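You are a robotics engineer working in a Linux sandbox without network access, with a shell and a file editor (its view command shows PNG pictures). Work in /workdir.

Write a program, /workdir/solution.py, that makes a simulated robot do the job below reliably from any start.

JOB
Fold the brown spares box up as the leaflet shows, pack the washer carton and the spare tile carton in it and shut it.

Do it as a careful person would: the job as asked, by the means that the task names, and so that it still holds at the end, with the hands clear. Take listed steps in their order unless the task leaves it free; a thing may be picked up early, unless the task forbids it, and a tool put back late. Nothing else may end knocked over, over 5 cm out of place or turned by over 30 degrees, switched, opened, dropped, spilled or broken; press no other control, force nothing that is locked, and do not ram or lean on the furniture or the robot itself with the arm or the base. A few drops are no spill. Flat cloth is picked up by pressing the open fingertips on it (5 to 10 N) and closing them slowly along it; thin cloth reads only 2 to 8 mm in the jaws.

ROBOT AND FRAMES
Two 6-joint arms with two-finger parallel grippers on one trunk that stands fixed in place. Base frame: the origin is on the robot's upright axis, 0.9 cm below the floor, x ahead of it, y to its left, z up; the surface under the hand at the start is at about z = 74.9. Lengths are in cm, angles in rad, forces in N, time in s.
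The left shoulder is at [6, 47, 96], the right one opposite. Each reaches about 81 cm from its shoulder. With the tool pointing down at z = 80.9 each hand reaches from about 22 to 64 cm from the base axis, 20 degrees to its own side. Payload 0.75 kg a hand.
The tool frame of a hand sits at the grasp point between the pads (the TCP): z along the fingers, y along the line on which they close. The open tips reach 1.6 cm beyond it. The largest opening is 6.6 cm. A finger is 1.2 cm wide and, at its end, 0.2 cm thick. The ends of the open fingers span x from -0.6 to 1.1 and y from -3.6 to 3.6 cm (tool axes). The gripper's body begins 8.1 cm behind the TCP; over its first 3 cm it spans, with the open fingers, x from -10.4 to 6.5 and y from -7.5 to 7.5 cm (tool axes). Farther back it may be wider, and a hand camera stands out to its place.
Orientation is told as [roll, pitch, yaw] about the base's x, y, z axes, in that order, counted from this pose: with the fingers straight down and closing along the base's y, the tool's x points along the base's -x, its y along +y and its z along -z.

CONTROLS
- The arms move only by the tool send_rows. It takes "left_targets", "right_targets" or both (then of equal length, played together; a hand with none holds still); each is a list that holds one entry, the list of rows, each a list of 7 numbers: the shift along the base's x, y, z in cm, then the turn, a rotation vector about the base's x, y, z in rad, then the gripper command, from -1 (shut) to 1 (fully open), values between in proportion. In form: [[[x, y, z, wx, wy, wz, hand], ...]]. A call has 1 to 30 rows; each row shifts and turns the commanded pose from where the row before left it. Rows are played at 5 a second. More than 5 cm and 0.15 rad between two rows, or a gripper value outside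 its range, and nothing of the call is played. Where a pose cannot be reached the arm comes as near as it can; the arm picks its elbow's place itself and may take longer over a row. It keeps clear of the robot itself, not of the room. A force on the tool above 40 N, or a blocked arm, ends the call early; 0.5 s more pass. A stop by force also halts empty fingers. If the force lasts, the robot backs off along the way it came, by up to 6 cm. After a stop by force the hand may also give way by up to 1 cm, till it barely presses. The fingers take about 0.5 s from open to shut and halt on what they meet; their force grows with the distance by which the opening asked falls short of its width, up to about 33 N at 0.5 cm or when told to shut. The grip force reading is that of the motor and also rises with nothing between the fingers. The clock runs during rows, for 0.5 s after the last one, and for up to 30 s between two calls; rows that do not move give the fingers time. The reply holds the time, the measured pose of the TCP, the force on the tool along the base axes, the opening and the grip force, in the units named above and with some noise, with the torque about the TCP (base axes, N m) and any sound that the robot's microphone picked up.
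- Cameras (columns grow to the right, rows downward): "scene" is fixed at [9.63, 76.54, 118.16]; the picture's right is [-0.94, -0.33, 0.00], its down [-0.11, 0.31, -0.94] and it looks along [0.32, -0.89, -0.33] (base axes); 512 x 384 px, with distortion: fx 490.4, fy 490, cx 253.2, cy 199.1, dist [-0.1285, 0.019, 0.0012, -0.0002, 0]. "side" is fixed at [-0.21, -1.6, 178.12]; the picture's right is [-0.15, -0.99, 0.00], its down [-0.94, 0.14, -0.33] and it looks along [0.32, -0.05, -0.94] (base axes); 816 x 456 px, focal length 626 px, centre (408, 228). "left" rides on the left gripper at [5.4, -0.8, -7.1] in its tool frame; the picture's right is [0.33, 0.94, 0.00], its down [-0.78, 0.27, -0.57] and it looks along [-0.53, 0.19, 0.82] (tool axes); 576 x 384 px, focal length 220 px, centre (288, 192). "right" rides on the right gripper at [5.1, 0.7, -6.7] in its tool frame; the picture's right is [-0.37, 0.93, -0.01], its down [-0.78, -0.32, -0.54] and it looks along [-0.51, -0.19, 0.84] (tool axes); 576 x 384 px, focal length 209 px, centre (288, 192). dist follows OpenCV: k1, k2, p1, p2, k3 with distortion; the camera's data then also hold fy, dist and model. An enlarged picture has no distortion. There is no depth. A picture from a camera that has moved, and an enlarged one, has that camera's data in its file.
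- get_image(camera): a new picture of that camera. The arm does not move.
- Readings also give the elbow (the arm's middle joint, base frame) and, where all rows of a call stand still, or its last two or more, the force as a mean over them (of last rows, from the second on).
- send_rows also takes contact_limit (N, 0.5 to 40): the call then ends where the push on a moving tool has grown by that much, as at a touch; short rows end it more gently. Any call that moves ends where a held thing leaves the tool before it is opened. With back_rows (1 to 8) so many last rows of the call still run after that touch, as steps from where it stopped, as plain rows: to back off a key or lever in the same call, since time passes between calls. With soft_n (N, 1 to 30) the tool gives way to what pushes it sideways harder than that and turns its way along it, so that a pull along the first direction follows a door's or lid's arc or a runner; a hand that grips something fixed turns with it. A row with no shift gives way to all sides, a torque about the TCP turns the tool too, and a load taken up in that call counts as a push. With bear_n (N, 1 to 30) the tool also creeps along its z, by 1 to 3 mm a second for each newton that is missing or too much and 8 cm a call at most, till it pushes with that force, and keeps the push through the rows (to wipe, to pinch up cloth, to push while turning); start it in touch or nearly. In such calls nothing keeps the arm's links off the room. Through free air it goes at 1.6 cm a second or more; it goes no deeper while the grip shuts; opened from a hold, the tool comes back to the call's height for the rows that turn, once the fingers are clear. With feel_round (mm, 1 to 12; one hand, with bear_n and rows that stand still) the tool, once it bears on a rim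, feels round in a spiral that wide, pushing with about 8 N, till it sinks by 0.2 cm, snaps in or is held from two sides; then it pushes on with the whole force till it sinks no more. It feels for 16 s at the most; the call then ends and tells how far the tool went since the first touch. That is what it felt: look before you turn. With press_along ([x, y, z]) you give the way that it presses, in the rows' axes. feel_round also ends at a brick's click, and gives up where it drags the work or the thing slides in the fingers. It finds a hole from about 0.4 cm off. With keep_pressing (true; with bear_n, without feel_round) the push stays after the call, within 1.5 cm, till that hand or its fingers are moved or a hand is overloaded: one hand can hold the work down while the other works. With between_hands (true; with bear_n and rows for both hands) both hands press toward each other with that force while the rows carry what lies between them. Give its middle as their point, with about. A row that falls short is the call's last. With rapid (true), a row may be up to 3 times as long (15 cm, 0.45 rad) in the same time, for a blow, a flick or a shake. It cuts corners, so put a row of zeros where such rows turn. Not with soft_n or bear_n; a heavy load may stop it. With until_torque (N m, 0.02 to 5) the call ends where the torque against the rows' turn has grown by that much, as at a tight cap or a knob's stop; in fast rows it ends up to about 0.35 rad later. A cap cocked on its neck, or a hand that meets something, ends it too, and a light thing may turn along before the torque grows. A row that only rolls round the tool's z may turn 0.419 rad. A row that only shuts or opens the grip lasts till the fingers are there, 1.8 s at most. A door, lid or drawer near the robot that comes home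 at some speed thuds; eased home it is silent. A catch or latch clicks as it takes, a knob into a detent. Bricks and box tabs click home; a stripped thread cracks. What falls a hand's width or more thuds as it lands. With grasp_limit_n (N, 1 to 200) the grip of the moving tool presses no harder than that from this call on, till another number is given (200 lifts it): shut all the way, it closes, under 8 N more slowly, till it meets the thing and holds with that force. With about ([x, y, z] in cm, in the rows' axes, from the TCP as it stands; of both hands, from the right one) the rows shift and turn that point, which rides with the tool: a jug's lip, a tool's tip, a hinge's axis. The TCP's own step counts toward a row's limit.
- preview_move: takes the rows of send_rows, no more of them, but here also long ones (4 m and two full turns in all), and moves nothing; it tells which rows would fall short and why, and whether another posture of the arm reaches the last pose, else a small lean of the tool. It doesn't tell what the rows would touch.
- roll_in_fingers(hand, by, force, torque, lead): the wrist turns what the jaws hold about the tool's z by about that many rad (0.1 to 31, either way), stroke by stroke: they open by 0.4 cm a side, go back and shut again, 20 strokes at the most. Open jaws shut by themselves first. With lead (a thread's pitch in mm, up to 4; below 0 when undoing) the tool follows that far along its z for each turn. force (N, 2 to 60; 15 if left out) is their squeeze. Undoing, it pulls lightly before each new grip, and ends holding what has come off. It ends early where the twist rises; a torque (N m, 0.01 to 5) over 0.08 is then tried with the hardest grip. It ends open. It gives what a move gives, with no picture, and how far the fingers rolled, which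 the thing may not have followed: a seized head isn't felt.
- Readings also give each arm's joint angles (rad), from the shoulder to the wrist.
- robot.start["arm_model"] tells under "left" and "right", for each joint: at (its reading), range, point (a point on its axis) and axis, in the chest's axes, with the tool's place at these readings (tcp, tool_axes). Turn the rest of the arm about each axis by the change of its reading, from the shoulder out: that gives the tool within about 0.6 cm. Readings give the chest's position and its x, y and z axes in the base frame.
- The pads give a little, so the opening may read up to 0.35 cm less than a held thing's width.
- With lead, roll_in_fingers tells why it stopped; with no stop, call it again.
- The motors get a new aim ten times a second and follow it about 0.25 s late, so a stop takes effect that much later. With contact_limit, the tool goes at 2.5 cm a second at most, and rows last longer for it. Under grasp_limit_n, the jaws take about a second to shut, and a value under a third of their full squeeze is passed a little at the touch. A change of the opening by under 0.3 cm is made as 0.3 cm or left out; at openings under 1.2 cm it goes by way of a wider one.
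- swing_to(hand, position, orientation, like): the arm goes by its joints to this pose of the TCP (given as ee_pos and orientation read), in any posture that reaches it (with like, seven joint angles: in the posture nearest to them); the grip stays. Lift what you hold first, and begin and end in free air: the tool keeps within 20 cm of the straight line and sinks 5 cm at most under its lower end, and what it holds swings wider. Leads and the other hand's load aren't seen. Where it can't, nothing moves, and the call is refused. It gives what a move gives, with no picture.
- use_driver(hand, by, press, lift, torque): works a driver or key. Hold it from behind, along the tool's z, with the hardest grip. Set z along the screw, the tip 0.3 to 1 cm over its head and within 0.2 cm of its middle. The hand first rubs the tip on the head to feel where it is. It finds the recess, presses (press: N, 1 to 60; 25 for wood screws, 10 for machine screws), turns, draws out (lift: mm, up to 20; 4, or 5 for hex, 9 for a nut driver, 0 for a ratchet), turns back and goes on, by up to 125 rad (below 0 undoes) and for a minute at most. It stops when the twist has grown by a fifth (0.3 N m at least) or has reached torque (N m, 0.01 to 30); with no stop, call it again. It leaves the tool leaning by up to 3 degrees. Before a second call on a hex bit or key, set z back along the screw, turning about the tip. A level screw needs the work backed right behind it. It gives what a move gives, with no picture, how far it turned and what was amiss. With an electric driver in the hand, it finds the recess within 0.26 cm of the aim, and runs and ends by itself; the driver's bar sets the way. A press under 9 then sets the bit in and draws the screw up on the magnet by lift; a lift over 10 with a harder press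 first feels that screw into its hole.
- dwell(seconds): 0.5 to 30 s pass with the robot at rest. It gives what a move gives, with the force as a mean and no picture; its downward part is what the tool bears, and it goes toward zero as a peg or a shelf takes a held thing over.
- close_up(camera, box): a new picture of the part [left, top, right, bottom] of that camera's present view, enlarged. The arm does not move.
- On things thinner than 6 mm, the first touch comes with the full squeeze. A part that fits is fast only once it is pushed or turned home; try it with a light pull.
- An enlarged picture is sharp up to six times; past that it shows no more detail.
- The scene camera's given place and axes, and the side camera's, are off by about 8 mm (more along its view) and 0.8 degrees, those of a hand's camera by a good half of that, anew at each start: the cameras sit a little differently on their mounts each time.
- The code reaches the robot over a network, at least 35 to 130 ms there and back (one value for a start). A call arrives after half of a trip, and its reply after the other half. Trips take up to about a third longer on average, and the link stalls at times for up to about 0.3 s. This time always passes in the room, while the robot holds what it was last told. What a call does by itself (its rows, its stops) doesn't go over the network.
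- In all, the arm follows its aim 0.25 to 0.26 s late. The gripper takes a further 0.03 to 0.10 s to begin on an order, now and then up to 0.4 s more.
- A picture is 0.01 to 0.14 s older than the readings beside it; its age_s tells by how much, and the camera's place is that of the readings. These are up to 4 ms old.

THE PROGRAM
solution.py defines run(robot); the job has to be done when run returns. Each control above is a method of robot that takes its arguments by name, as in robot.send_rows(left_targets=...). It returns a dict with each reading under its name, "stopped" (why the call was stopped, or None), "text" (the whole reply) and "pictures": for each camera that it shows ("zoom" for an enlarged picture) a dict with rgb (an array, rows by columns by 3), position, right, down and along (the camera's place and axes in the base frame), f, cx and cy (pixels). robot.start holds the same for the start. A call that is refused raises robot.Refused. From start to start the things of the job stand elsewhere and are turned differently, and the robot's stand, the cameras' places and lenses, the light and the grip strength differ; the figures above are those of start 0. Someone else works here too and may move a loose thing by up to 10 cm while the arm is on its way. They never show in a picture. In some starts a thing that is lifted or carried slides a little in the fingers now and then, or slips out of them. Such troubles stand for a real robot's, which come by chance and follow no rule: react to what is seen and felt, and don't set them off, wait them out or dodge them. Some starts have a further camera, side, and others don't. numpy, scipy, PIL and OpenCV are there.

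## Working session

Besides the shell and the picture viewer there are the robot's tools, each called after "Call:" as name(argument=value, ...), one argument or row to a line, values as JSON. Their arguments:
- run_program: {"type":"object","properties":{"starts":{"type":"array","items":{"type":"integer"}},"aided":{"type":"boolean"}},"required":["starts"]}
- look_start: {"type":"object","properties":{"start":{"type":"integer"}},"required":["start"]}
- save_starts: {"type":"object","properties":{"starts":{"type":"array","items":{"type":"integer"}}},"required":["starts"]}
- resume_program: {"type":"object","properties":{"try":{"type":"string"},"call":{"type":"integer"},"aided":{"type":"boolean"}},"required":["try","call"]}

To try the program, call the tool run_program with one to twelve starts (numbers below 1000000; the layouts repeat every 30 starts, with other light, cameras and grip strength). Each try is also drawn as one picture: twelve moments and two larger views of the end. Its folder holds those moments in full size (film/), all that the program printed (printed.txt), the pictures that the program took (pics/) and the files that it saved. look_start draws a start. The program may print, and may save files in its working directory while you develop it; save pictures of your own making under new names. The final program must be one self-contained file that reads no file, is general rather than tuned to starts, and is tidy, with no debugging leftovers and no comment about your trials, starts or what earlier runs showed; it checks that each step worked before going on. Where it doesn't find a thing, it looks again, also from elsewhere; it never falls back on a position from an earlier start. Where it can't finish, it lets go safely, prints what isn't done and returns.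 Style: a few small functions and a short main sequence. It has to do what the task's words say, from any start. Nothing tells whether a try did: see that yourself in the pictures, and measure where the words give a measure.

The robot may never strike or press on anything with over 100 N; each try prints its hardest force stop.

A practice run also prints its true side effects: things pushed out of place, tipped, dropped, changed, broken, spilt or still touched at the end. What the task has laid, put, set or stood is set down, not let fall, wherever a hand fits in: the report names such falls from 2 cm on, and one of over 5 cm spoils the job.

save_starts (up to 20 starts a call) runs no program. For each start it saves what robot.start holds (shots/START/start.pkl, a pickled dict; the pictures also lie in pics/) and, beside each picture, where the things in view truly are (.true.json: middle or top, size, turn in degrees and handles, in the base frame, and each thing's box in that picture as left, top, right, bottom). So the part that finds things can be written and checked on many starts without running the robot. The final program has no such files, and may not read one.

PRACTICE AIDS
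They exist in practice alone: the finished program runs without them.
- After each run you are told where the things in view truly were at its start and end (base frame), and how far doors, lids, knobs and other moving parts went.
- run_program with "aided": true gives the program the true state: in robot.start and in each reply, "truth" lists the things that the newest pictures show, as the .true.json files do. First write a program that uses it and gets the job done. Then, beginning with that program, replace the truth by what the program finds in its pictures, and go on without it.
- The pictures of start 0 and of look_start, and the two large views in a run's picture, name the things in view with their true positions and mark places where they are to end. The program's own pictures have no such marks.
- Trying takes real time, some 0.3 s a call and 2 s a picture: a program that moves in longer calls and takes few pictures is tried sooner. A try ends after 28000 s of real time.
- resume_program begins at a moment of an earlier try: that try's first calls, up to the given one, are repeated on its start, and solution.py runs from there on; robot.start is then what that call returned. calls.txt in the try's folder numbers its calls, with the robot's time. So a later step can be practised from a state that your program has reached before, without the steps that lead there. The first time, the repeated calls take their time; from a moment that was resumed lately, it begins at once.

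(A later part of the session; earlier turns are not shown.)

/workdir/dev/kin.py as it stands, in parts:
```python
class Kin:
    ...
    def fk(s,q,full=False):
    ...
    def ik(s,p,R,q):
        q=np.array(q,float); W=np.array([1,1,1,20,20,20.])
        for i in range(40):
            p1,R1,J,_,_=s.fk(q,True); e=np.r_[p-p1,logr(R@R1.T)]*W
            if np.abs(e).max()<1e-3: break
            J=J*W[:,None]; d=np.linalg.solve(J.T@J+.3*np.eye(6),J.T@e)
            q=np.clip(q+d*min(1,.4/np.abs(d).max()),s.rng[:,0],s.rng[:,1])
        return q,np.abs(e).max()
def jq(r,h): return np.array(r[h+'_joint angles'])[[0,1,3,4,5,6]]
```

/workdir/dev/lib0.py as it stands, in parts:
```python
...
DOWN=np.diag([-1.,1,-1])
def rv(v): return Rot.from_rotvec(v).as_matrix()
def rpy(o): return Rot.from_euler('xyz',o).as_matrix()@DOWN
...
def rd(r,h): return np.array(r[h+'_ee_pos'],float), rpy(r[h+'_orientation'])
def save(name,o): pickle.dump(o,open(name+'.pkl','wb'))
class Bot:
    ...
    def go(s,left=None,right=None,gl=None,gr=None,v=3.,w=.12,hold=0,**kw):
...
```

Call:
run_program(
  starts=[17],
)

```text
start 17: the program ran to its end; ended at 132 s after 99 calls; force stops 0; side effects: none; picture: runs/007_start17/film.png
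truly, at the start (base frame, cm): brown spares box middle [36.7, -11.8, 74.0], turned -93.0 degrees; washer carton middle [33.0, 19.5, 74.9], turned 7.0 degrees; brown spares box inside top [36.9, -11.8, 74.2], turned -93.0 degrees; spare tile carton middle [48.4, 7.5, 74.8], turned 31.0 degrees; brown spares box left side middle [37.2, -1.9, 74.0], turned to -0.0 degrees (shut 90.0, open 0.0); brown spares box left back ear middle [46.1, -2.3, 74.0], turned to 0.0 degrees (shut 90.0, open 0.0); brown spares box left front ear middle [28.0, -1.4, 74.0], turned to -0.0 degrees (shut 90.0, open 0.0); brown spares box front wall middle [27.8, -11.3, 74.0], turned to -0.0 degrees (shut 90.0, open 0.0); leaflet middle [67.5, 24.0, 87.1], turned -84.0 degrees; brown spares box wall top middle [25.2, -11.2, 74.0], turned to -0.0 degrees (shut 90.0, open 0.0); brown spares box right front ear middle [27.1, -21.2, 74.0], turned to -0.0 degrees (shut 90.0, open 0.0); brown spares box right side middle [36.2, -21.7, 74.0], turned to -0.0 degrees (shut 90.0, open 0.0); brown spares box left lid wing middle [54.7, -3.7, 74.0], turned to 0.0 degrees (shut 90.0, open 0.0); brown spares box inner wall middle [22.7, -11.1, 74.0], turned to -0.0 degrees (shut 90.0, open 0.0); brown spares box back wall middle [45.6, -12.2, 74.0], turned to -0.0 degrees (shut 90.0, open 0.0); brown spares box right back ear middle [45.1, -22.1, 74.0], turned to 0.0 degrees (shut 90.0, open 0.0)
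truly, at the end (base frame, cm): brown spares box middle [36.7, -11.8, 74.0], turned -93.0 degrees; washer carton middle [33.0, 19.5, 74.9], turned 7.0 degrees; brown spares box inside top [36.9, -11.8, 74.2], turned -93.0 degrees; spare tile carton middle [48.4, 7.5, 74.8], turned 31.0 degrees; brown spares box right side middle [36.2, -21.7, 74.0], turned to -0.0 degrees (shut 90.0, open 0.0); brown spares box right front ear middle [27.1, -21.2, 74.0], turned to -0.0 degrees (shut 90.0, open 0.0); brown spares box front wall middle [27.8, -11.3, 74.0], turned to -0.0 degrees (shut 90.0, open 0.0); brown spares box wall top middle [25.2, -11.2, 74.0], turned to -0.0 degrees (shut 90.0, open 0.0); brown spares box right back ear middle [45.1, -22.1, 74.0], turned to 0.0 degrees (shut 90.0, open 0.0); brown spares box inner wall middle [22.7, -11.1, 74.0], turned to -0.0 degrees (shut 90.0, open 0.0); brown spares box back wall middle [45.6, -12.2, 74.0], turned to -0.0 degrees (shut 90.0, open 0.0); brown spares box left front ear middle [28.0, -1.4, 74.0], turned to -0.0 degrees (shut 90.0, open 0.0); brown spares box left side middle [37.2, -1.9, 74.0], turned to -0.0 degrees (shut 90.0, open 0.0); yellow float middle [36.7, -38.1, 75.3], turned -42.0 degrees; valve housing middle [44.6, -37.7, 77.2], turned -87.0 degrees; brown spares box right lid wing middle [53.9, -21.5, 74.0], turned to 0.0 degrees (shut 90.0, open 0.0)
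truly, parts that move: brown spares box left side turns from 90 (shut) to 0 (open) degrees: -0 at the start, -0 to -0 on the way, -0 at the end; brown spares box left back ear turns from 90 (shut) to 0 (open) degrees: 0 at the start, 0 to 0 on the way, 0 at the end; brown spares box left front ear turns from 90 (shut) to 0 (open) degrees: -0 at the start, -0 to -0 on the way, -0 at the end; brown spares box front wall turns from 90 (shut) to 0 (open) degrees: -0 at the start, -0 to -0 on the way, -0 at the end; brown spares box wall top turns from 90 (shut) to 0 (open) degrees: -0 at the start, -0 to -0 on the way, -0 at the end; brown spares box right front ear turns from 90 (shut) to 0 (open) degrees: -0 at the start, -0 to -0 on the way, -0 at the end; brown spares box right side turns from 90 (shut) to 0 (open) degrees: -0 at the start, -0 to -0 on the way, -0 at the end; brown spares box left lid wing turns from 90 (shut) to 0 (open) degrees: 0 at the start, 0 to 0 on the way, 0 at the end
```

```bash
cd /workdir; cat > dev/t3.py <<'E'
exec(open('dev/lib0.py').read()); exec(open('dev/kin.py').read())
import glob
np.set_printoptions(suppress=True,precision=2,linewidth=200)
out=pickle.load(open(sorted(glob.glob('runs/*/sys.pkl'))[-1],'rb')); S=out[0][1]
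for h in('right',):
    K=Kin(S['arm_model'][h],np.array(S['chest position'])); qp=jq(S,h)
    for cmd,r in out[:36]:
        q,_=K.ik(*rd(r,h),jq(r,h)); qc,e=K.ik(*cmd[h],q); J=K.fk(q,True)[2]
        tau=J.T@np.r_[np.array(r[h+'_ft_force'])/100,r[h+'_torque']]
        print(np.round((q-qp)*1000).astype(int),'err',np.round((qc-q)*1000).astype(int),'tau',tau, int(np.abs(q-jq(r,h)).max()*1000)); qp=q
E
python3 dev/t3.py
```

```text
[-1  1  0 -1  1  0] err [0 0 0 0 0 0] tau [-0.   -0.1  -0.1   0.04 -0.04  0.03] 1
[ 170   36  787 -862 -861 1061] err [  1  19 -15   8   5   3] tau [-0.2  -0.71 -0.17 -0.11  0.27 -0.03] 2
[-1  0  0 -1 -1 -1] err [  2  19 -15   9   6   3] tau [-0.25 -0.38 -0.18 -0.16  0.15 -0.04] 2
[   9   64  -24 -107    7  121] err [  3  17 -24   6   6   2] tau [-0.33  0.18  1.49  0.34  0.64 -0.03] 1
[ 1  2 -1 -6  0  4] err [  2  15 -24  13   6  -2] tau [-0.7   0.15  1.26  0.23  0.64 -0.01] 1
[ 75  11  50 -88  15 170] err [-1 13 -2  9  2 -2] tau [-0.02 -0.59 -0.58 -0.18 -0.07 -0.02] 2
[ 0  6  4 -4  1  2] err [  0  14 -17  17   4  -9] tau [-0.27 -0.34  0.29  0.01  0.3  -0.01] 1
[ 0  6 -1 -1 -2 -1] err [ -6  16 -20  13   1  -6] tau [ 0.   -0.2   0.39  0.09  0.29 -0.01] 1
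[-316 -194  228 -398 -784 -797] err [-253   95 -276 -914 -741  -60] tau [ 0.14  0.63 -0.51 -0.02 -0.08 -0.02] 56
[ -1   0   0  12  -3 -13] err [-252   95 -276 -926 -738  -46] tau [ 0.28  0.28 -0.92  0.   -0.17  0.01] 68
[  -4   -5    3 -135  -15  147] err [-288   89 -254 -663 -785 -272] tau [ 0.26  0.52 -0.3   0.02 -0.12  0.02] 94
[ -1  -1   0  51  -1 -50] err [-287   89 -254 -714 -784 -222] tau [-0.07  0.36 -0.8   0.02  0.09  0.03] 48
[    6    21  -117  1203   210 -1124] err [ -271   107  -242  1080   591 -1963] tau [-0.02  0.01  1.08  0.06  0.44  0.02] 3
[  0  12 -23  27  11 -28] err [ -270   108  -243  1046   588 -1924] tau [-0.41  0.2   1.09  0.03  0.49  0.04] 4
[  5   0  -1 -12   2  11] err [ -268    99  -234  1059   582 -1930] tau [-0.36 -0.46  0.07 -0.06  0.1  -0.02] 3
[ 103   -1   -3 -115  279 1146] err [ -309   -77   191  1882  -123 -2807] tau [-0.49  0.51  1.16 -0.07  0.56 -0.05] 2
[ 0  0 -1  2  3 -1] err [ -309   -77   192  1880  -126 -2806] tau [-0.16  0.31  0.56 -0.08  0.2  -0.08] 1
[  35   50  -99 -106  100  188] err [ -270  -122   245  1963  -375 -2869] tau [-0.43  0.16  1.21  0.08  0.67  0.  ] 3
[-1 -1  1 -4 -3  2] err [ -269  -121   244  1967  -372 -2871] tau [-0.03 -0.04  0.97  0.07  0.55 -0.06] 1
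[  0 -22  -5 -40  37  88] err [ -272  -153   257 -1143  -842   248] tau [ 0.25  0.68  0.29  0.11 -0.15 -0.03] 0
[  1   1 -16   0  11   5] err [ -259  -146   260 -1168  -846   278] tau [ 0.06  0.42  0.94  0.05  0.33 -0.1 ] 1
[ 9  0 -1 -2  9  8] err [ -256  -153   265 -1189  -847   302] tau [-0.2   0.6   0.53 -0.05  0.14 -0.07] 3
[-292  112 -165 1261  456 -775] err [ -128  -128   364   722  -217 -1401] tau [ 0.74 -0.31  1.   -0.03  0.83  0.04] 1
[-2  2  0 10  1 -6] err [ -126  -130   364   712  -218 -1395] tau [ 0.4   0.18  1.23 -0.26  0.68  0.02] 0
[ -4   9  14  -5 -46  58] err [ -110  -146   391   754  -258 -1434] tau [-0.2  -0.27 -0.28  0.06 -0.05 -0.02] 1
[0 0 0 0 0 0] err [ -110  -146   391   754  -258 -1434] tau [-0.06 -0.21 -0.46  0.12 -0.17 -0.02] 2
[-18 -51  68   7 -46  19] err [ -101  -167   393   811  -255 -1486] tau [-0.32  0.1  -1.3   0.18 -0.8  -0.08] 1
[  1 -12  25   7 -23   2] err [  -88  -161   385   826  -241 -1502] tau [-0.76 -0.28 -1.42  0.02 -0.8  -0.07] 1
[ 1 -8  1 -2  8  4] err [  -99  -164   380   805  -243 -1486] tau [-0.39  0.42 -0.52  0.01 -0.63 -0.02] 1
[  413   101    96 -2073  -277  -172] err [ -187   -28  -283  1001   102 -1791] tau [-0.04 -1.   -1.11 -0.36  0.12 -0.02] 2
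[ 0  0  2 -9  0  4] err [ -188   -28  -284  1009   102 -1794] tau [ 0.19 -1.03 -0.8  -0.26  0.16 -0.03] 2
[ 62  27  38 -99  67 187] err [ -197   -82  -236   998   -43 -1808] tau [ 0.02 -0.78 -0.88 -0.29  0.05 -0.02] 1
[ 0  0  0  3 -1 -2] err [ -196   -82  -236   995   -42 -1806] tau [-0.06 -0.7  -0.39 -0.18  0.19 -0.02] 1
[   1   24  -94  195    3 -178] err [ -204   -43  -263   907    65 -1691] tau [-0.62  0.14  1.15  0.33  0.49  0.01] 1
[ 8  2 -2 10 10  3] err [ -196   -49  -258   896    61 -1678] tau [-0.3  -0.11  1.08  0.31  0.48 -0.01] 3
[ 1  9 -1 -6  1  7] err [ -200   -51  -251   898    46 -1681] tau [-0.63 -0.28  0.52  0.09  0.52 -0.03] 2
```

```bash
cd /workdir; python3 - <<'E'
exec(open('dev/lib0.py').read()); exec(open('dev/kin.py').read())
np.set_printoptions(suppress=True,precision=2,linewidth=200)
out=pickle.load(open('runs/007_start17/sys.pkl','rb'))
keys=set(out[1][1])
for i,(cmd,r) in enumerate(out[:40]):
    ex={k:r[k] for k in r if k not in keys and 'mean' not in k}
    if i<10 or ex or r['stopped']: print(i,r['time'],r['stopped'],ex,jq(r,'right'),rd(r,'right')[0]-cmd['right'][0],rd(r,'left')[0]-cmd['left'][0])
print(out[8][1]['text'])
E
```

```text
0 0.0 None {'arm_model': {'left': {'at': [0.77283, 0.3906, 0.00017, 1.35246, 0.00035, 1.42314, 0.76847], 'range': [[-3.05433, 3.05433], [-1.81514, 1.22173], [0.0, 0.0], [0.03491, 3.10669], [-3.05433, 3.05433], [-1.8326, 2.19911], [-3.05433, 3.05433]], 'point': [[6.0, 47.0, -4.8], [6.0, 47.0, 0.0], [6.0, 47.0, 0.0], [18.12, 35.18, 25.47], [32.22, 21.42, 22.04], [39.28, 14.54, 20.33], [39.09, 14.72, 9.86]], 'axis': [[0.0, 0.0, -1.0], [0.6982, 0.7159, 0.0], [0.0, 0.0, 0.0], [0.6982, 0.7159, 0.0], [-0.7053, 0.6879, 0.1715], [0.6982, 0.7159, -0.0004], [0.0179, -0.0169, 0.9997]], 'slides': [False, False, False,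 False, False, False, False], 'tcp': [38.93, 14.88, 0.36], 'tool_axes': [[-0.9998, 0.0034, 0.0172], [0.0037, 0.9999, 0.0168], [-0.0171, 0.0169, -0.9997]]}, 'right': {'at': [0.89117, 0.21153, 0.0, 1.2973, -0.00052, 1.65684, 0.88628], 'range': [[-3.05433, 3.05433], [-1.81514, 1.22173], [0.0, 0.0], [0.03491, 3.10669], [-3.05433, 3.05433], [-1.8326, 2.19911], [-3.05433, 3.05433]], 'point': [[6.0, -47.0, -4.81], [6.0, -47.0, 0.0], [6.0, -47.0, 0.0], [13.62, -37.57, 28.08], [26.16, -22.05, 29.32], [32.44, -14.28, 29.94], [32.28, -14.48, 19.47]], 'axis': [[0.0, 0.0, 1.0], [-0.7778, 0.6285, 0.0], [0.0, 0.0, 0.0], [-0.7778, 0.6285, 0.0], [0.6273, 0.7763, 0.062], [-0.7778, 0.6285, -0.0005], [-0.0146, -0.0189, -0.9997]], 'slides': [False, False, False, False, False, False, False], 'tcp': [32.15, -14.66, 9.97], 'tool_axes': [[-0.9999, -0.004, 0.0139], [-0.0043, 0.9998, -0.0189], [-0.0139, -0.0189, -0.9997]]}}} [0.89 0.21 1.3  0.   1.66 0.89] [0. 0. 0.] [0. 0. 0.]
1 6.4 None {} [ 1.06  0.25  2.08 -0.86  0.8   1.95] [-0.05 -0.25  0.43] [-0.23  0.33  0.23]
2 7.8 None {} [ 1.06  0.25  2.08 -0.86  0.8   1.95] [-0.03 -0.25  0.42] [-0.22  0.32  0.26]
3 8.6 None {} [ 1.07  0.31  2.06 -0.97  0.8   2.07] [-0.21 -0.57  0.11] [-0.36  0.22  0.24]
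4 10.0 None {} [ 1.07  0.31  2.06 -0.98  0.8   2.07] [-0.15 -0.53  0.1 ] [-0.36  0.18  0.28]
5 10.8 None {} [ 1.14  0.33  2.11 -1.06  0.81  2.24] [0.09 0.18 0.53] [0.01 0.21 0.02]
6 11.6 None {} [ 1.14  0.33  2.11 -1.07  0.82  2.24] [-0.04 -0.26  0.28] [-0.16 -0.03 -0.02]
7 12.4 None {} [ 1.14  0.34  2.11 -1.07  0.82  2.24] [-0.28 -0.29  0.24] [-0.39  0.01  0.18]
8 15.0 None {'right hand out of reach, approached as far as the arm can': "row 10 (row 10: the arm can't take that pose from this posture; short by 0.2 cm and 0.105 rad)"} [ 0.83  0.14  2.34 -1.52  0.03  1.5 ] [-0.85  0.18 -1.29] [-0.48  0.22 -1.21]
9 16.4 None {} [ 0.83  0.14  2.34 -1.52  0.03  1.5 ] [-0.85  0.18 -1.29] [-0.47  0.24 -1.22]
10 17.4 None {'right hand out of reach, approached as far as the arm can': "row 1 (row 1: the arm can't take that pose from this posture; short by 0.8 cm and 0.087 rad)"} [ 0.82  0.14  2.34 -1.5   0.01  1.48] [-0.31  0.38 -1.94] [-0.42  0.21 -1.25]
time: 15.0
left_ee_pos: [34.4, 16.55, 85.33]
left_orientation: [-0.105, -0.644, -1.239]
left_ft_force: [3.2, -2.5, -1.8]
left_torque: [0.0, -0.02, -0.06]
left_opening: 6.6
left_gripper_force: 0.1
left_joint angles: [0.609, 0.229, 0.0, 2.196, 1.129, 0.503, -1.63]
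left_elbow: [16.3, 39.8, 123.89]
right_ee_pos: [34.03, -17.49, 85.25]
right_orientation: [-0.049, -0.654, 0.855]
right_ft_force: [1.9, 2.5, -2.3]
right_torque: [-0.04, 0.0, 0.0]
right_opening: 6.6
right_gripper_force: 0.1
right_joint angles: [0.826, 0.145, 0.0, 2.34, -1.525, 0.03, 1.501]
right_elbow: [12.9, -39.49, 124.77]
right hand out of reach, approached as far as the arm can: row 10 (row 10: the arm can't take that pose from this posture; short by 0.2 cm and 0.105 rad)
left joints allow a turn about the tool's z of: [1.396, -4.712]
right joints allow a turn about the tool's z of: [2.443, -4.887]
chest position: [0.01, -0.0, 96.0]
chest axes: [[1.0, 0.0, 0.0], [0.0, 1.0, 0.0], [0.0, 0.0, 1.0]]
```

```bash
cd /workdir; cat > dev/e3.py <<'E'
def run(robot):
    b=Bot(robot); S=robot.start; rng=np.random.default_rng(0); out=[(dict(b.cmd),{k:v for k,v in S.items() if k!='pictures'})]
    def pose(sg,d,o): return (np.array([33,17*sg,88.])+d, rv([0,0,-sg*.8])@rpy([o[0],.05+o[1],0])@rv([0,0,o[2]]))
    b.go(left=(np.array([30,25,100.]),DOWN),right=(np.array([30,-25,100.]),DOWN))
    for i in range(20):
        d=rng.uniform(-1,1,3)*[4,3,2]; o=rng.uniform(-1,1,3)*[.8,.2,1.3]
        for k in range(7):
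            if k: d=d+rng.normal(size=3)*(1. if k<3 else .25); o=o+rng.normal(size=3)*(.04 if k<3 else 0)
            r=b.go(left=pose(1,d,o),right=pose(-1,d,o),hold=1); out.append((dict(b.cmd),dict(r)))
    for i in range(3):
        r=robot.dwell(seconds=3); out.append((dict(b.cmd),dict(r)))
    save('sys',out)
E
cat dev/lib0.py dev/e3.py > solution.py
```

```text
(no output)
```

Call:
run_program(
  starts=[17],
  aided=true,
)

```text
start 17: the program ran to its end; ended at 188 s after 144 calls; force stops 0; side effects: none; picture: runs/008_start17/film.png
truly, at the start (base frame, cm): brown spares box middle [36.7, -11.8, 74.0], turned -93.0 degrees; washer carton middle [33.0, 19.5, 74.9], turned 7.0 degrees; brown spares box inside top [36.9, -11.8, 74.2], turned -93.0 degrees; spare tile carton middle [48.4, 7.5, 74.8], turned 31.0 degrees; brown spares box left side middle [37.2, -1.9, 74.0], turned to -0.0 degrees (shut 90.0, open 0.0); brown spares box left back ear middle [46.1, -2.3, 74.0], turned to 0.0 degrees (shut 90.0, open 0.0); brown spares box left front ear middle [28.0, -1.4, 74.0], turned to -0.0 degrees (shut 90.0, open 0.0); brown spares box front wall middle [27.8, -11.3, 74.0], turned to -0.0 degrees (shut 90.0, open 0.0); leaflet middle [67.5, 24.0, 87.1], turned -84.0 degrees; brown spares box wall top middle [25.2, -11.2, 74.0], turned to -0.0 degrees (shut 90.0, open 0.0); brown spares box right front ear middle [27.1, -21.2, 74.0], turned to -0.0 degrees (shut 90.0, open 0.0); brown spares box right side middle [36.2, -21.7, 74.0], turned to -0.0 degrees (shut 90.0, open 0.0); brown spares box left lid wing middle [54.7, -3.7, 74.0], turned to 0.0 degrees (shut 90.0, open 0.0); brown spares box inner wall middle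 [22.7, -11.1, 74.0], turned to -0.0 degrees (shut 90.0, open 0.0); brown spares box back wall middle [45.6, -12.2, 74.0], turned to -0.0 degrees (shut 90.0, open 0.0); brown spares box right back ear middle [45.1, -22.1, 74.0], turned to 0.0 degrees (shut 90.0, open 0.0)
truly, at the end (base frame, cm): brown spares box middle [36.7, -11.8, 74.0], turned -93.0 degrees; washer carton middle [33.0, 19.5, 74.9], turned 7.0 degrees; brown spares box inside top [36.9, -11.8, 74.2], turned -93.0 degrees; spare tile carton middle [48.4, 7.5, 74.8], turned 31.0 degrees; brown spares box right side middle [36.2, -21.7, 74.0], turned to -0.0 degrees (shut 90.0, open 0.0); brown spares box right front ear middle [27.1, -21.2, 74.0], turned to -0.0 degrees (shut 90.0, open 0.0); brown spares box front wall middle [27.8, -11.3, 74.0], turned to -0.0 degrees (shut 90.0, open 0.0); brown spares box wall top middle [25.2, -11.2, 74.0], turned to -0.0 degrees (shut 90.0, open 0.0); brown spares box inner wall middle [22.7, -11.1, 74.0], turned to -0.0 degrees (shut 90.0, open 0.0); brown spares box right back ear middle [45.1, -22.1, 74.0], turned to 0.0 degrees (shut 90.0, open 0.0); brown spares box back wall middle [45.6, -12.2, 74.0], turned to -0.0 degrees (shut 90.0, open 0.0); brown spares box left side middle [37.2, -1.9, 74.0], turned to -0.0 degrees (shut 90.0, open 0.0); brown spares box left front ear middle [28.0, -1.4, 74.0], turned to -0.0 degrees (shut 90.0, open 0.0); yellow float middle [36.7, -38.1, 75.3], turned -42.0 degrees; brown spares box left back ear middle [46.1, -2.3, 74.0], turned to 0.0 degrees (shut 90.0, open 0.0); valve housing middle [44.6, -37.7, 77.2], turned -87.0 degrees
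truly, parts that move: brown spares box left side turns from 90 (shut) to 0 (open) degrees: -0 at the start, -0 to -0 on the way, -0 at the end; brown spares box left back ear turns from 90 (shut) to 0 (open) degrees: 0 at the start, 0 to 0 on the way, 0 at the end; brown spares box left front ear turns from 90 (shut) to 0 (open) degrees: -0 at the start, -0 to -0 on the way, -0 at the end; brown spares box front wall turns from 90 (shut) to 0 (open) degrees: -0 at the start, -0 to -0 on the way, -0 at the end; brown spares box wall top turns from 90 (shut) to 0 (open) degrees: -0 at the start, -0 to -0 on the way, -0 at the end; brown spares box right front ear turns from 90 (shut) to 0 (open) degrees: -0 at the start, -0 to -0 on the way, -0 at the end; brown spares box right side turns from 90 (shut) to 0 (open) degrees: -0 at the start, -0 to -0 on the way, -0 at the end; brown spares box left lid wing turns from 90 (shut) to 0 (open) degrees: 0 at the start, 0 to 0 on the way, 0 at the end
```

```bash
cd /workdir; cat > dev/plot.py <<'E'
def plot(series,name,W=500,H=330,cols=3):
    ims=[]
    for title,ss in series:
        im=np.full((H,W,3),255,np.uint8); X=np.concatenate([s[0] for s in ss]); Y=np.concatenate([s[1] for s in ss])
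        x0,x1,y0,y1=X.min(),X.max()+1e-9,Y.min(),Y.max()+1e-9
        f=lambda x,y:(int(20+(x-x0)/(x1-x0)*(W-40)),int(H-20-(y-y0)/(y1-y0)*(H-45)))
        cv2.line(im,f(x0,0),f(x1,0),(200,200,200)); cv2.line(im,f(0,y0),f(0,y1),(200,200,200))
        for s,c in zip(ss,[(200,0,0),(0,0,200),(0,150,0),(200,120,0),(150,0,150),(0,150,150)]*5):
            pts=[f(x,y) for x,y in zip(s[0],s[1])]
            for p in pts: cv2.circle(im,p,2,c,-1)
            if len(s)>2: cv2.polylines(im,[np.array(pts)],False,c)
        cv2.putText(im,f'{title} x[{x0:.3g},{x1:.3g}] y[{y0:.3g},{y1:.3g}]',(5,15),0,.45,(0,0,0)); cv2.rectangle(im,(0,0),(W-1,H-1),(0,0,0)); ims.append(im)
    while len(ims)%cols: ims.append(ims[0]*0+255)
    Image.fromarray(np.vstack([np.hstack(ims[i:i+cols]) for i in range(0,len(ims),cols)])).save(name)
E
cat > dev/t3.py <<'E'
exec(open('dev/lib0.py').read()); exec(open('dev/kin.py').read()); exec(open('dev/plot.py').read())
import glob
np.set_printoptions(suppress=True,precision=2,linewidth=200)
out=pickle.load(open(sorted(glob.glob('runs/*/sys.pkl'))[-1],'rb')); S=out[0][1]
D={}
for h in('left','right',):
    K=Kin(S['arm_model'][h],np.array(S['chest position'])); qp=jq(S,h); L=[]
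    for cmd,r in out:
        if any('reach' in k for k in r): print('short')
        q,_=K.ik(*rd(r,h),jq(r,h)); qc,e=K.ik(*cmd[h],q); J=K.fk(q,True)[2]
        tau=J.T@np.r_[np.array(r[h+'_ft_force'])/100,r[h+'_torque']]
        L.append((q-qp,qc-q,tau,qc-qp)); qp=q
    D[h]=np.array(L); print(D[h][-4:,1]*1000)
plot([(f'j{j} err vs move',[(np.clip(D[h][:,0,j]*1000,-40,40),D[h][:,1,j]*1000) for h in D]) for j in range(6)]+[(f'j{j} tau vs err',[(D[h][:,1,j]*1000,D[h][:,2,j]) for h in D]) for j in range(6)],'v/a.png',H=280)
E
python3 dev/t3.py
```

```text
[[ 16.93   4.33 -14.55 -18.29  -6.4   22.62]
 [ 16.77   4.25 -14.05 -18.31  -6.8   22.43]
 [ 16.77   4.25 -14.05 -18.31  -6.8   22.43]
 [ 16.77   4.25 -14.05 -18.31  -6.8   22.43]]
[[-1.62 -0.09  3.83 -8.36  0.12  0.37]
 [-1.62 -0.09  3.83 -8.36  0.12  0.37]
 [-1.62 -0.09  3.83 -8.36  0.12  0.37]
 [-1.62 -0.09  3.83 -8.36  0.12  0.37]]
```

View /workdir/v/a.png

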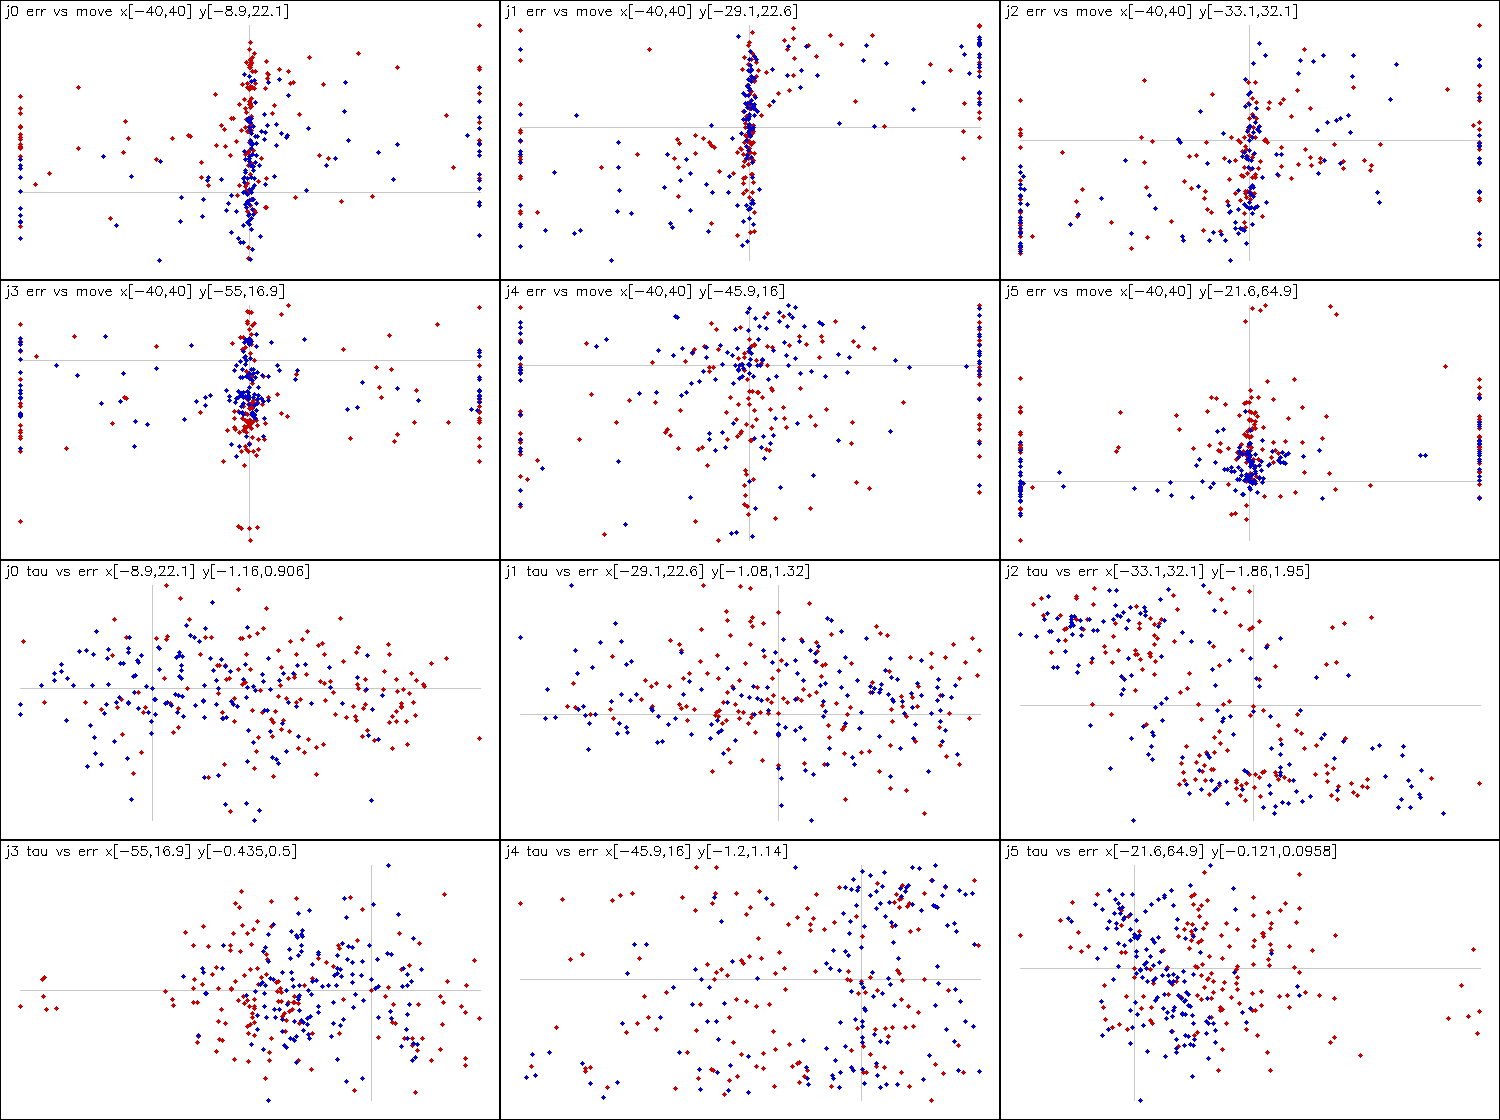

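```bash
cd /workdir; cat > dev/t4.py <<'E'
exec(open('dev/lib0.py').read()); exec(open('dev/kin.py').read()); exec(open('dev/plot.py').read())
import glob
np.set_printoptions(suppress=True,precision=2,linewidth=200)
out=pickle.load(open(sorted(glob.glob('runs/*/sys.pkl'))[-1],'rb')); S=out[0][1]
D={}
def grav(K,q):
    p,R,J,P,A=K.fk(q,True); g=np.array([0,0,-1.])
    F=np.zeros((6,4))
    for k,(pt,n) in enumerate([(P[2],2),(P[4],3),(p,6)]):
        F[:n,k]=(np.cross(pt-P,g)*A).sum(1)[:n]/100
    F[:,3]=A@np.cross(-R[:,0],g)
    return F
for h in('left','right',):
    K=Kin(S['arm_model'][h],np.array(S['chest position'])); qp=jq(S,h); X=[];Y=[];M=[];T=[]
    for cmd,r in out[1:]:
        q,_=K.ik(*rd(r,h),jq(r,h)); qc,e=K.ik(*cmd[h],q); p,R,J,_,_=K.fk(q,True)
        Ji=np.linalg.inv(J); G=grav(K,q)
        for j in range(6):
            x=np.zeros(6+6*5); x[:3]=Ji[j,:3]; x[3:6]=Ji[j,3:]@R; x[6+j*5]=np.sign(q[j]-qp[j]); x[7+j*5:11+j*5]=G[j]
            X.append(x);Y.append((qc-q)[j]);M.append((q-qp)[j])
        T.append(J.T@np.r_[np.array(r[h+'_ft_force'])/100,r[h+'_torque']])
        qp=q
    X=np.array(X);Y=np.array(Y);M=np.array(M); m=np.abs(M)>.006
    w=np.linalg.solve(X[m].T@X[m]+1e-4*np.eye(36),X[m].T@Y[m]); print(w[:3],w[3:6]*1000); print(w[6:].reshape(6,5)*1000)
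    print('res',[round(np.std((Y-X@w)[j::6][m[j::6]])*1000,1) for j in range(6)])
    w[6::5]=0; D[h]=(M.reshape(-1,6),(Y-X@w).reshape(-1,6),np.array(T))
plot([(f'j{j} err vs move',[(np.clip(D[h][0][:,j]*1000,-60,60),D[h][1][:,j]*1000) for h in D]) for j in range(6)]+[(f'j{j} tau vs err',[(D[h][1][:,j]*1000,D[h][2][:,j]) for h in D]) for j in range(6)],'v/a.png',H=250)
E
python3 dev/t4.py
```

```text
[ 0.03 -0.11 -0.99] [-18.61  15.31  -4.78]
[[   3.91    0.      0.      0.      0.  ]
 [  10.22   93.82 -129.09   41.14    2.04]
 [   7.49    0.     56.7   -60.44   -6.83]
 [   1.89    0.      0.    -45.68    3.19]
 [   2.13    0.      0.     -1.14    5.21]
 [   4.23    0.      0.      1.78   -0.7 ]]
res [np.float64(2.3), np.float64(6.7), np.float64(5.3), np.float64(2.1), np.float64(3.2), np.float64(4.5)]
[ 0.21  0.03 -0.89] [14.37 12.45  0.6 ]
[[  5.42   0.     0.     0.     0.  ]
 [ 10.19  69.46 -49.69 -40.81   1.25]
 [  8.15   0.   -42.33  46.77   1.05]
 [  2.58   0.     0.   -22.64   2.64]
 [  1.33   0.     0.   -54.08   0.64]
 [  5.85   0.     0.     0.06  -0.36]]
res [np.float64(2.6), np.float64(4.8), np.float64(6.0), np.float64(2.4), np.float64(3.1), np.float64(4.5)]
```

View /workdir/v/a.png

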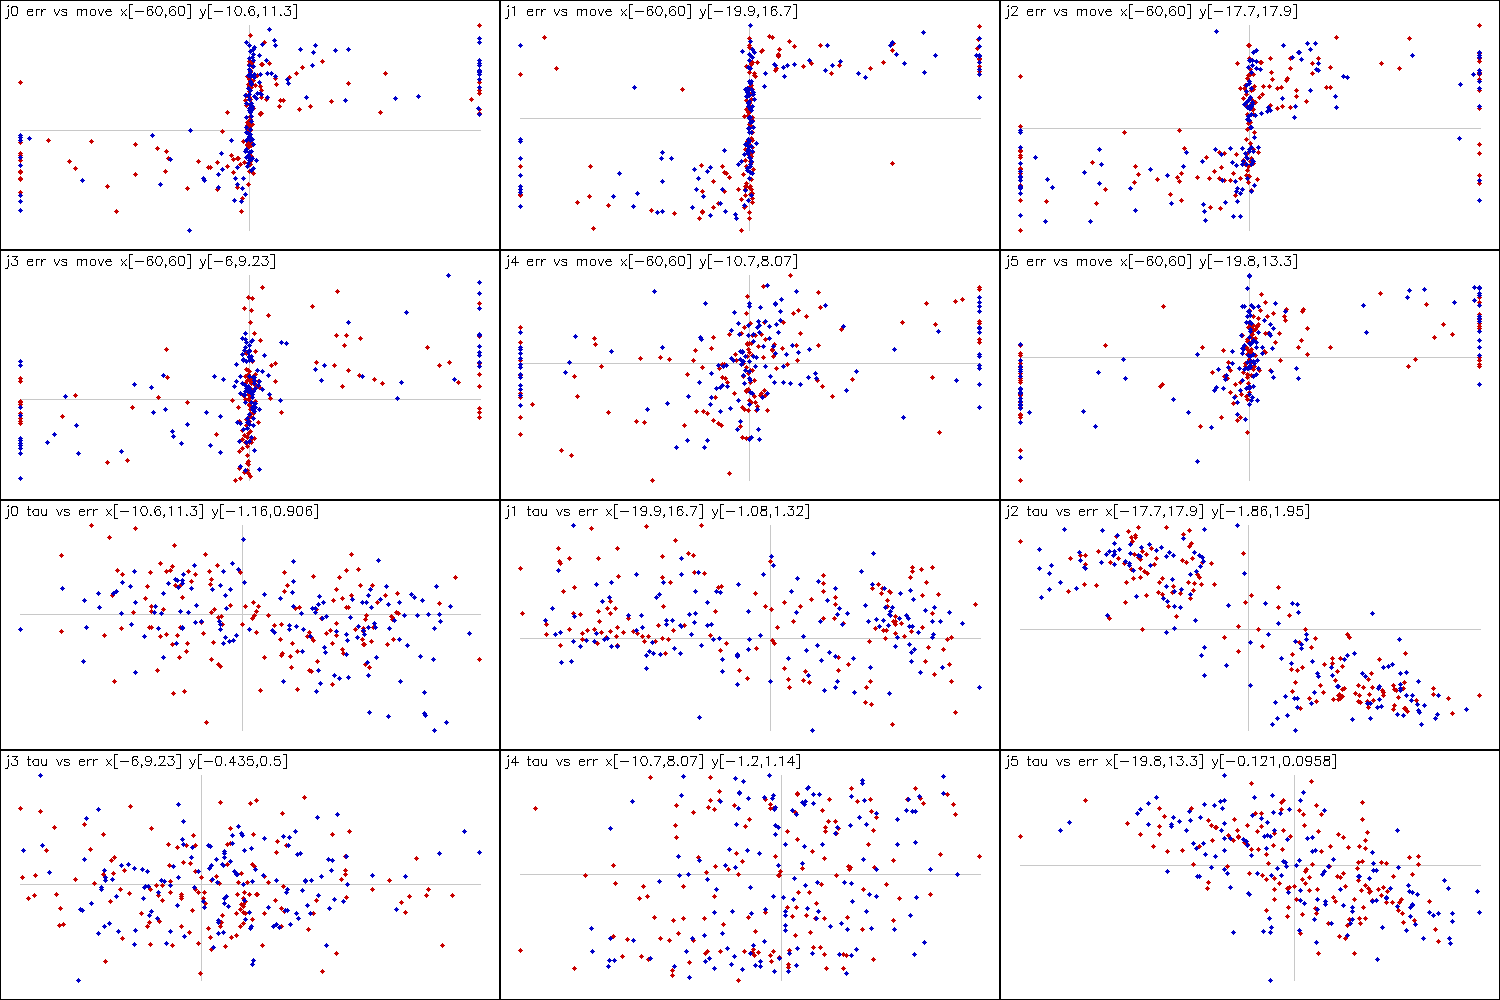

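```bash
cd /workdir; cat > dev/lib1.py <<'E'
import numpy as np, cv2, pickle, time
from scipy.spatial.transform import Rotation as Rot
from PIL import Image
np.set_printoptions(suppress=True,precision=2,linewidth=200)
DOWN=np.diag([-1.,1,-1]); HANDS=('left','right'); JOINTS=[0,1,3,4,5,6]
def rv(v): return cv2.Rodrigues(np.asarray(v,float))[0]
def rpy(o): return Rot.from_euler('xyz',o).as_matrix()@DOWN
def logr(R): return Rot.from_matrix(R).as_rotvec()
def unit(v): v=np.asarray(v,float); return v/np.linalg.norm(v)
def frame(R=np.eye(3),p=(0,0,0)):
    T=np.eye(4); T[:3,:3]=R; T[:3,3]=p; return T
inv=np.linalg.inv
def app(T,P): return np.asarray(P,float)@T[:3,:3].T+T[:3,3]
def diff(A,B): return np.r_[A[:3,3]-B[:3,3],logr(A[:3,:3]@B[:3,:3].T)]
def rd(r,h): return frame(rpy(r[h+'_orientation']),r[h+'_ee_pos'])
def jq(r,h): return np.array(r[h+'_joint angles'])[JOINTS]
def save(name,o): pickle.dump(o,open(name+'.pkl','wb'))
def hinge(pt,ax,a):
    R=rv(np.asarray(ax)*a); return frame(R,pt-R@pt)
FRICTION=np.array([4.5,11,8,2,1.5,5])*1e-3
class Kin:
    def __init__(s,m,chest):
        s.at=np.array(m['at'])[JOINTS]; s.rng=np.array(m['range'])[JOINTS]
        s.pt=np.array(m['point'])[JOINTS]+chest; s.ax=np.array([unit(m['axis'][k]) for k in JOINTS])
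        s.T0=frame(Rot.from_matrix(np.array(m['tool_axes']).T).as_matrix(),np.array(m['tcp'])+chest)
    def chain(s,q):
        T=np.eye(4); P=np.zeros((6,3)); A=np.zeros((6,3))
        for i in range(6):
            P[i]=T[:3,:3]@s.pt[i]+T[:3,3]; A[i]=T[:3,:3]@s.ax[i]; T=T@hinge(s.pt[i],s.ax[i],q[i]-s.at[i])
        T=T@s.T0
        return T,np.vstack([np.cross(A,T[:3,3]-P).T,A.T]),P,A
    def fk(s,q): return s.chain(q)[0]
    def ik(s,T,q):
        q=np.array(q,float); W=np.array([1,1,1,20,20,20.])
        for i in range(50):
            T1,J,_,_=s.chain(q); e=diff(T,T1)*W
            if np.abs(e).max()<2e-3: break
            J=J*W[:,None]; d=np.linalg.solve(J.T@J+.3*np.eye(6),J.T@e)
            q=np.clip(q+d*min(1,.4/np.abs(d).max()),s.rng[:,0]+.03,s.rng[:,1]-.03)
        return q,np.abs(e).max()
    def gravity(s,q):
        T,J,P,A=s.chain(q); tau=np.zeros(6)
        for pt,n,m in((P[2],2,.82),(P[4],3,.8),(T[:3,3],6,.38)): tau[:n]+=m*.098*np.cross(A,pt-P)[:n,2]
        return tau
    def sag(s,q): return s.gravity(q)/np.array([43,265,227,78,37,10.4])/1.6
E
cat > dev/e4.py <<'E'
def run(robot):
    S=robot.start; rng=np.random.default_rng(int(S['left_ee_pos'][0]*100)); c=np.array(S['truth'][0]['centre'])
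    K={h:Kin(S['arm_model'][h],np.array(S['chest position'])) for h in HANDS}
    Q={h:jq(S,h) for h in HANDS}; C={h:K[h].fk(Q[h]+K[h].sag(Q[h])) for h in HANDS}
    def goq(h,q):
        n=int(np.abs(q-Q[h]).sum()/.13)+2; rows=[]; d=np.sign(q-Q[h])*FRICTION
        for a in np.r_[np.linspace(0,1,n+1)[1:-1],1-.5/n,1-.15/n,1,1]:
            x=Q[h]+(q-Q[h])*a; T=K[h].fk(x+K[h].sag(x)+d); e=diff(T,C[h]); m=int(np.linalg.norm(e[:3])/4.5)+1
            rows+=[[*map(float,e/m),-1.]]*m; C[h]=T
        for i in range(0,len(rows),30): r=robot.send_rows(**{h+'_targets':[rows[i:i+30]]})
        Q[h]=q; return r
    park={h:K[h].ik(frame(DOWN,[30,sg*36,102]),Q[h])[0] for h,sg in zip(HANDS,(1,-1))}
    out=[]
    for h,sg in zip(HANDS,(1,-1)):
        for g in HANDS: goq(g,park[g])
        k=0
        while k<40:
            R=rv(np.r_[rng.uniform(-.8,.8,2),0])@rpy([0,0,rng.uniform(-3.1,3.1)])
            p=c+[3,0,0]+rng.uniform(-5,5,3)*[1,1,0]-R[:,2]*rng.uniform(8,18)
            q,e=K[h].ik(frame(R,p),park[h])
            if e>.01 or q[4]<.3 or R[2,2]>-.55 or q[2]<.5 or np.abs(q-Q[h]).sum()>3.5: continue
            ok=True
            for a in np.linspace(0,1,8):
                T=K[h].fk(Q[h]+(q-Q[h])*a); P=app(T,[[0,0,2],[-11,0,-13],[7,0,-8],[0,8,-8],[0,-8,-8],[0,0,-20]])
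                ok&=P[:,2].min()>c[2]+4 and P[:,0].max()<50 and ((P[:,0]>23)|(P[:,2]>97)).all()
            if not ok: continue
            r=goq(h,q); k+=1
            out.append((h,C[h],dict(r),robot.get_image(camera=h)['pictures'][h],q))
            if r['stopped'] or any('reach' in x for x in r): print(h,k,r['text'][-500:-130])
    save('views',(out,S['truth'],S['arm_model']))
E
cat dev/lib1.py dev/e4.py > solution.py
```

```text
(no output)
```

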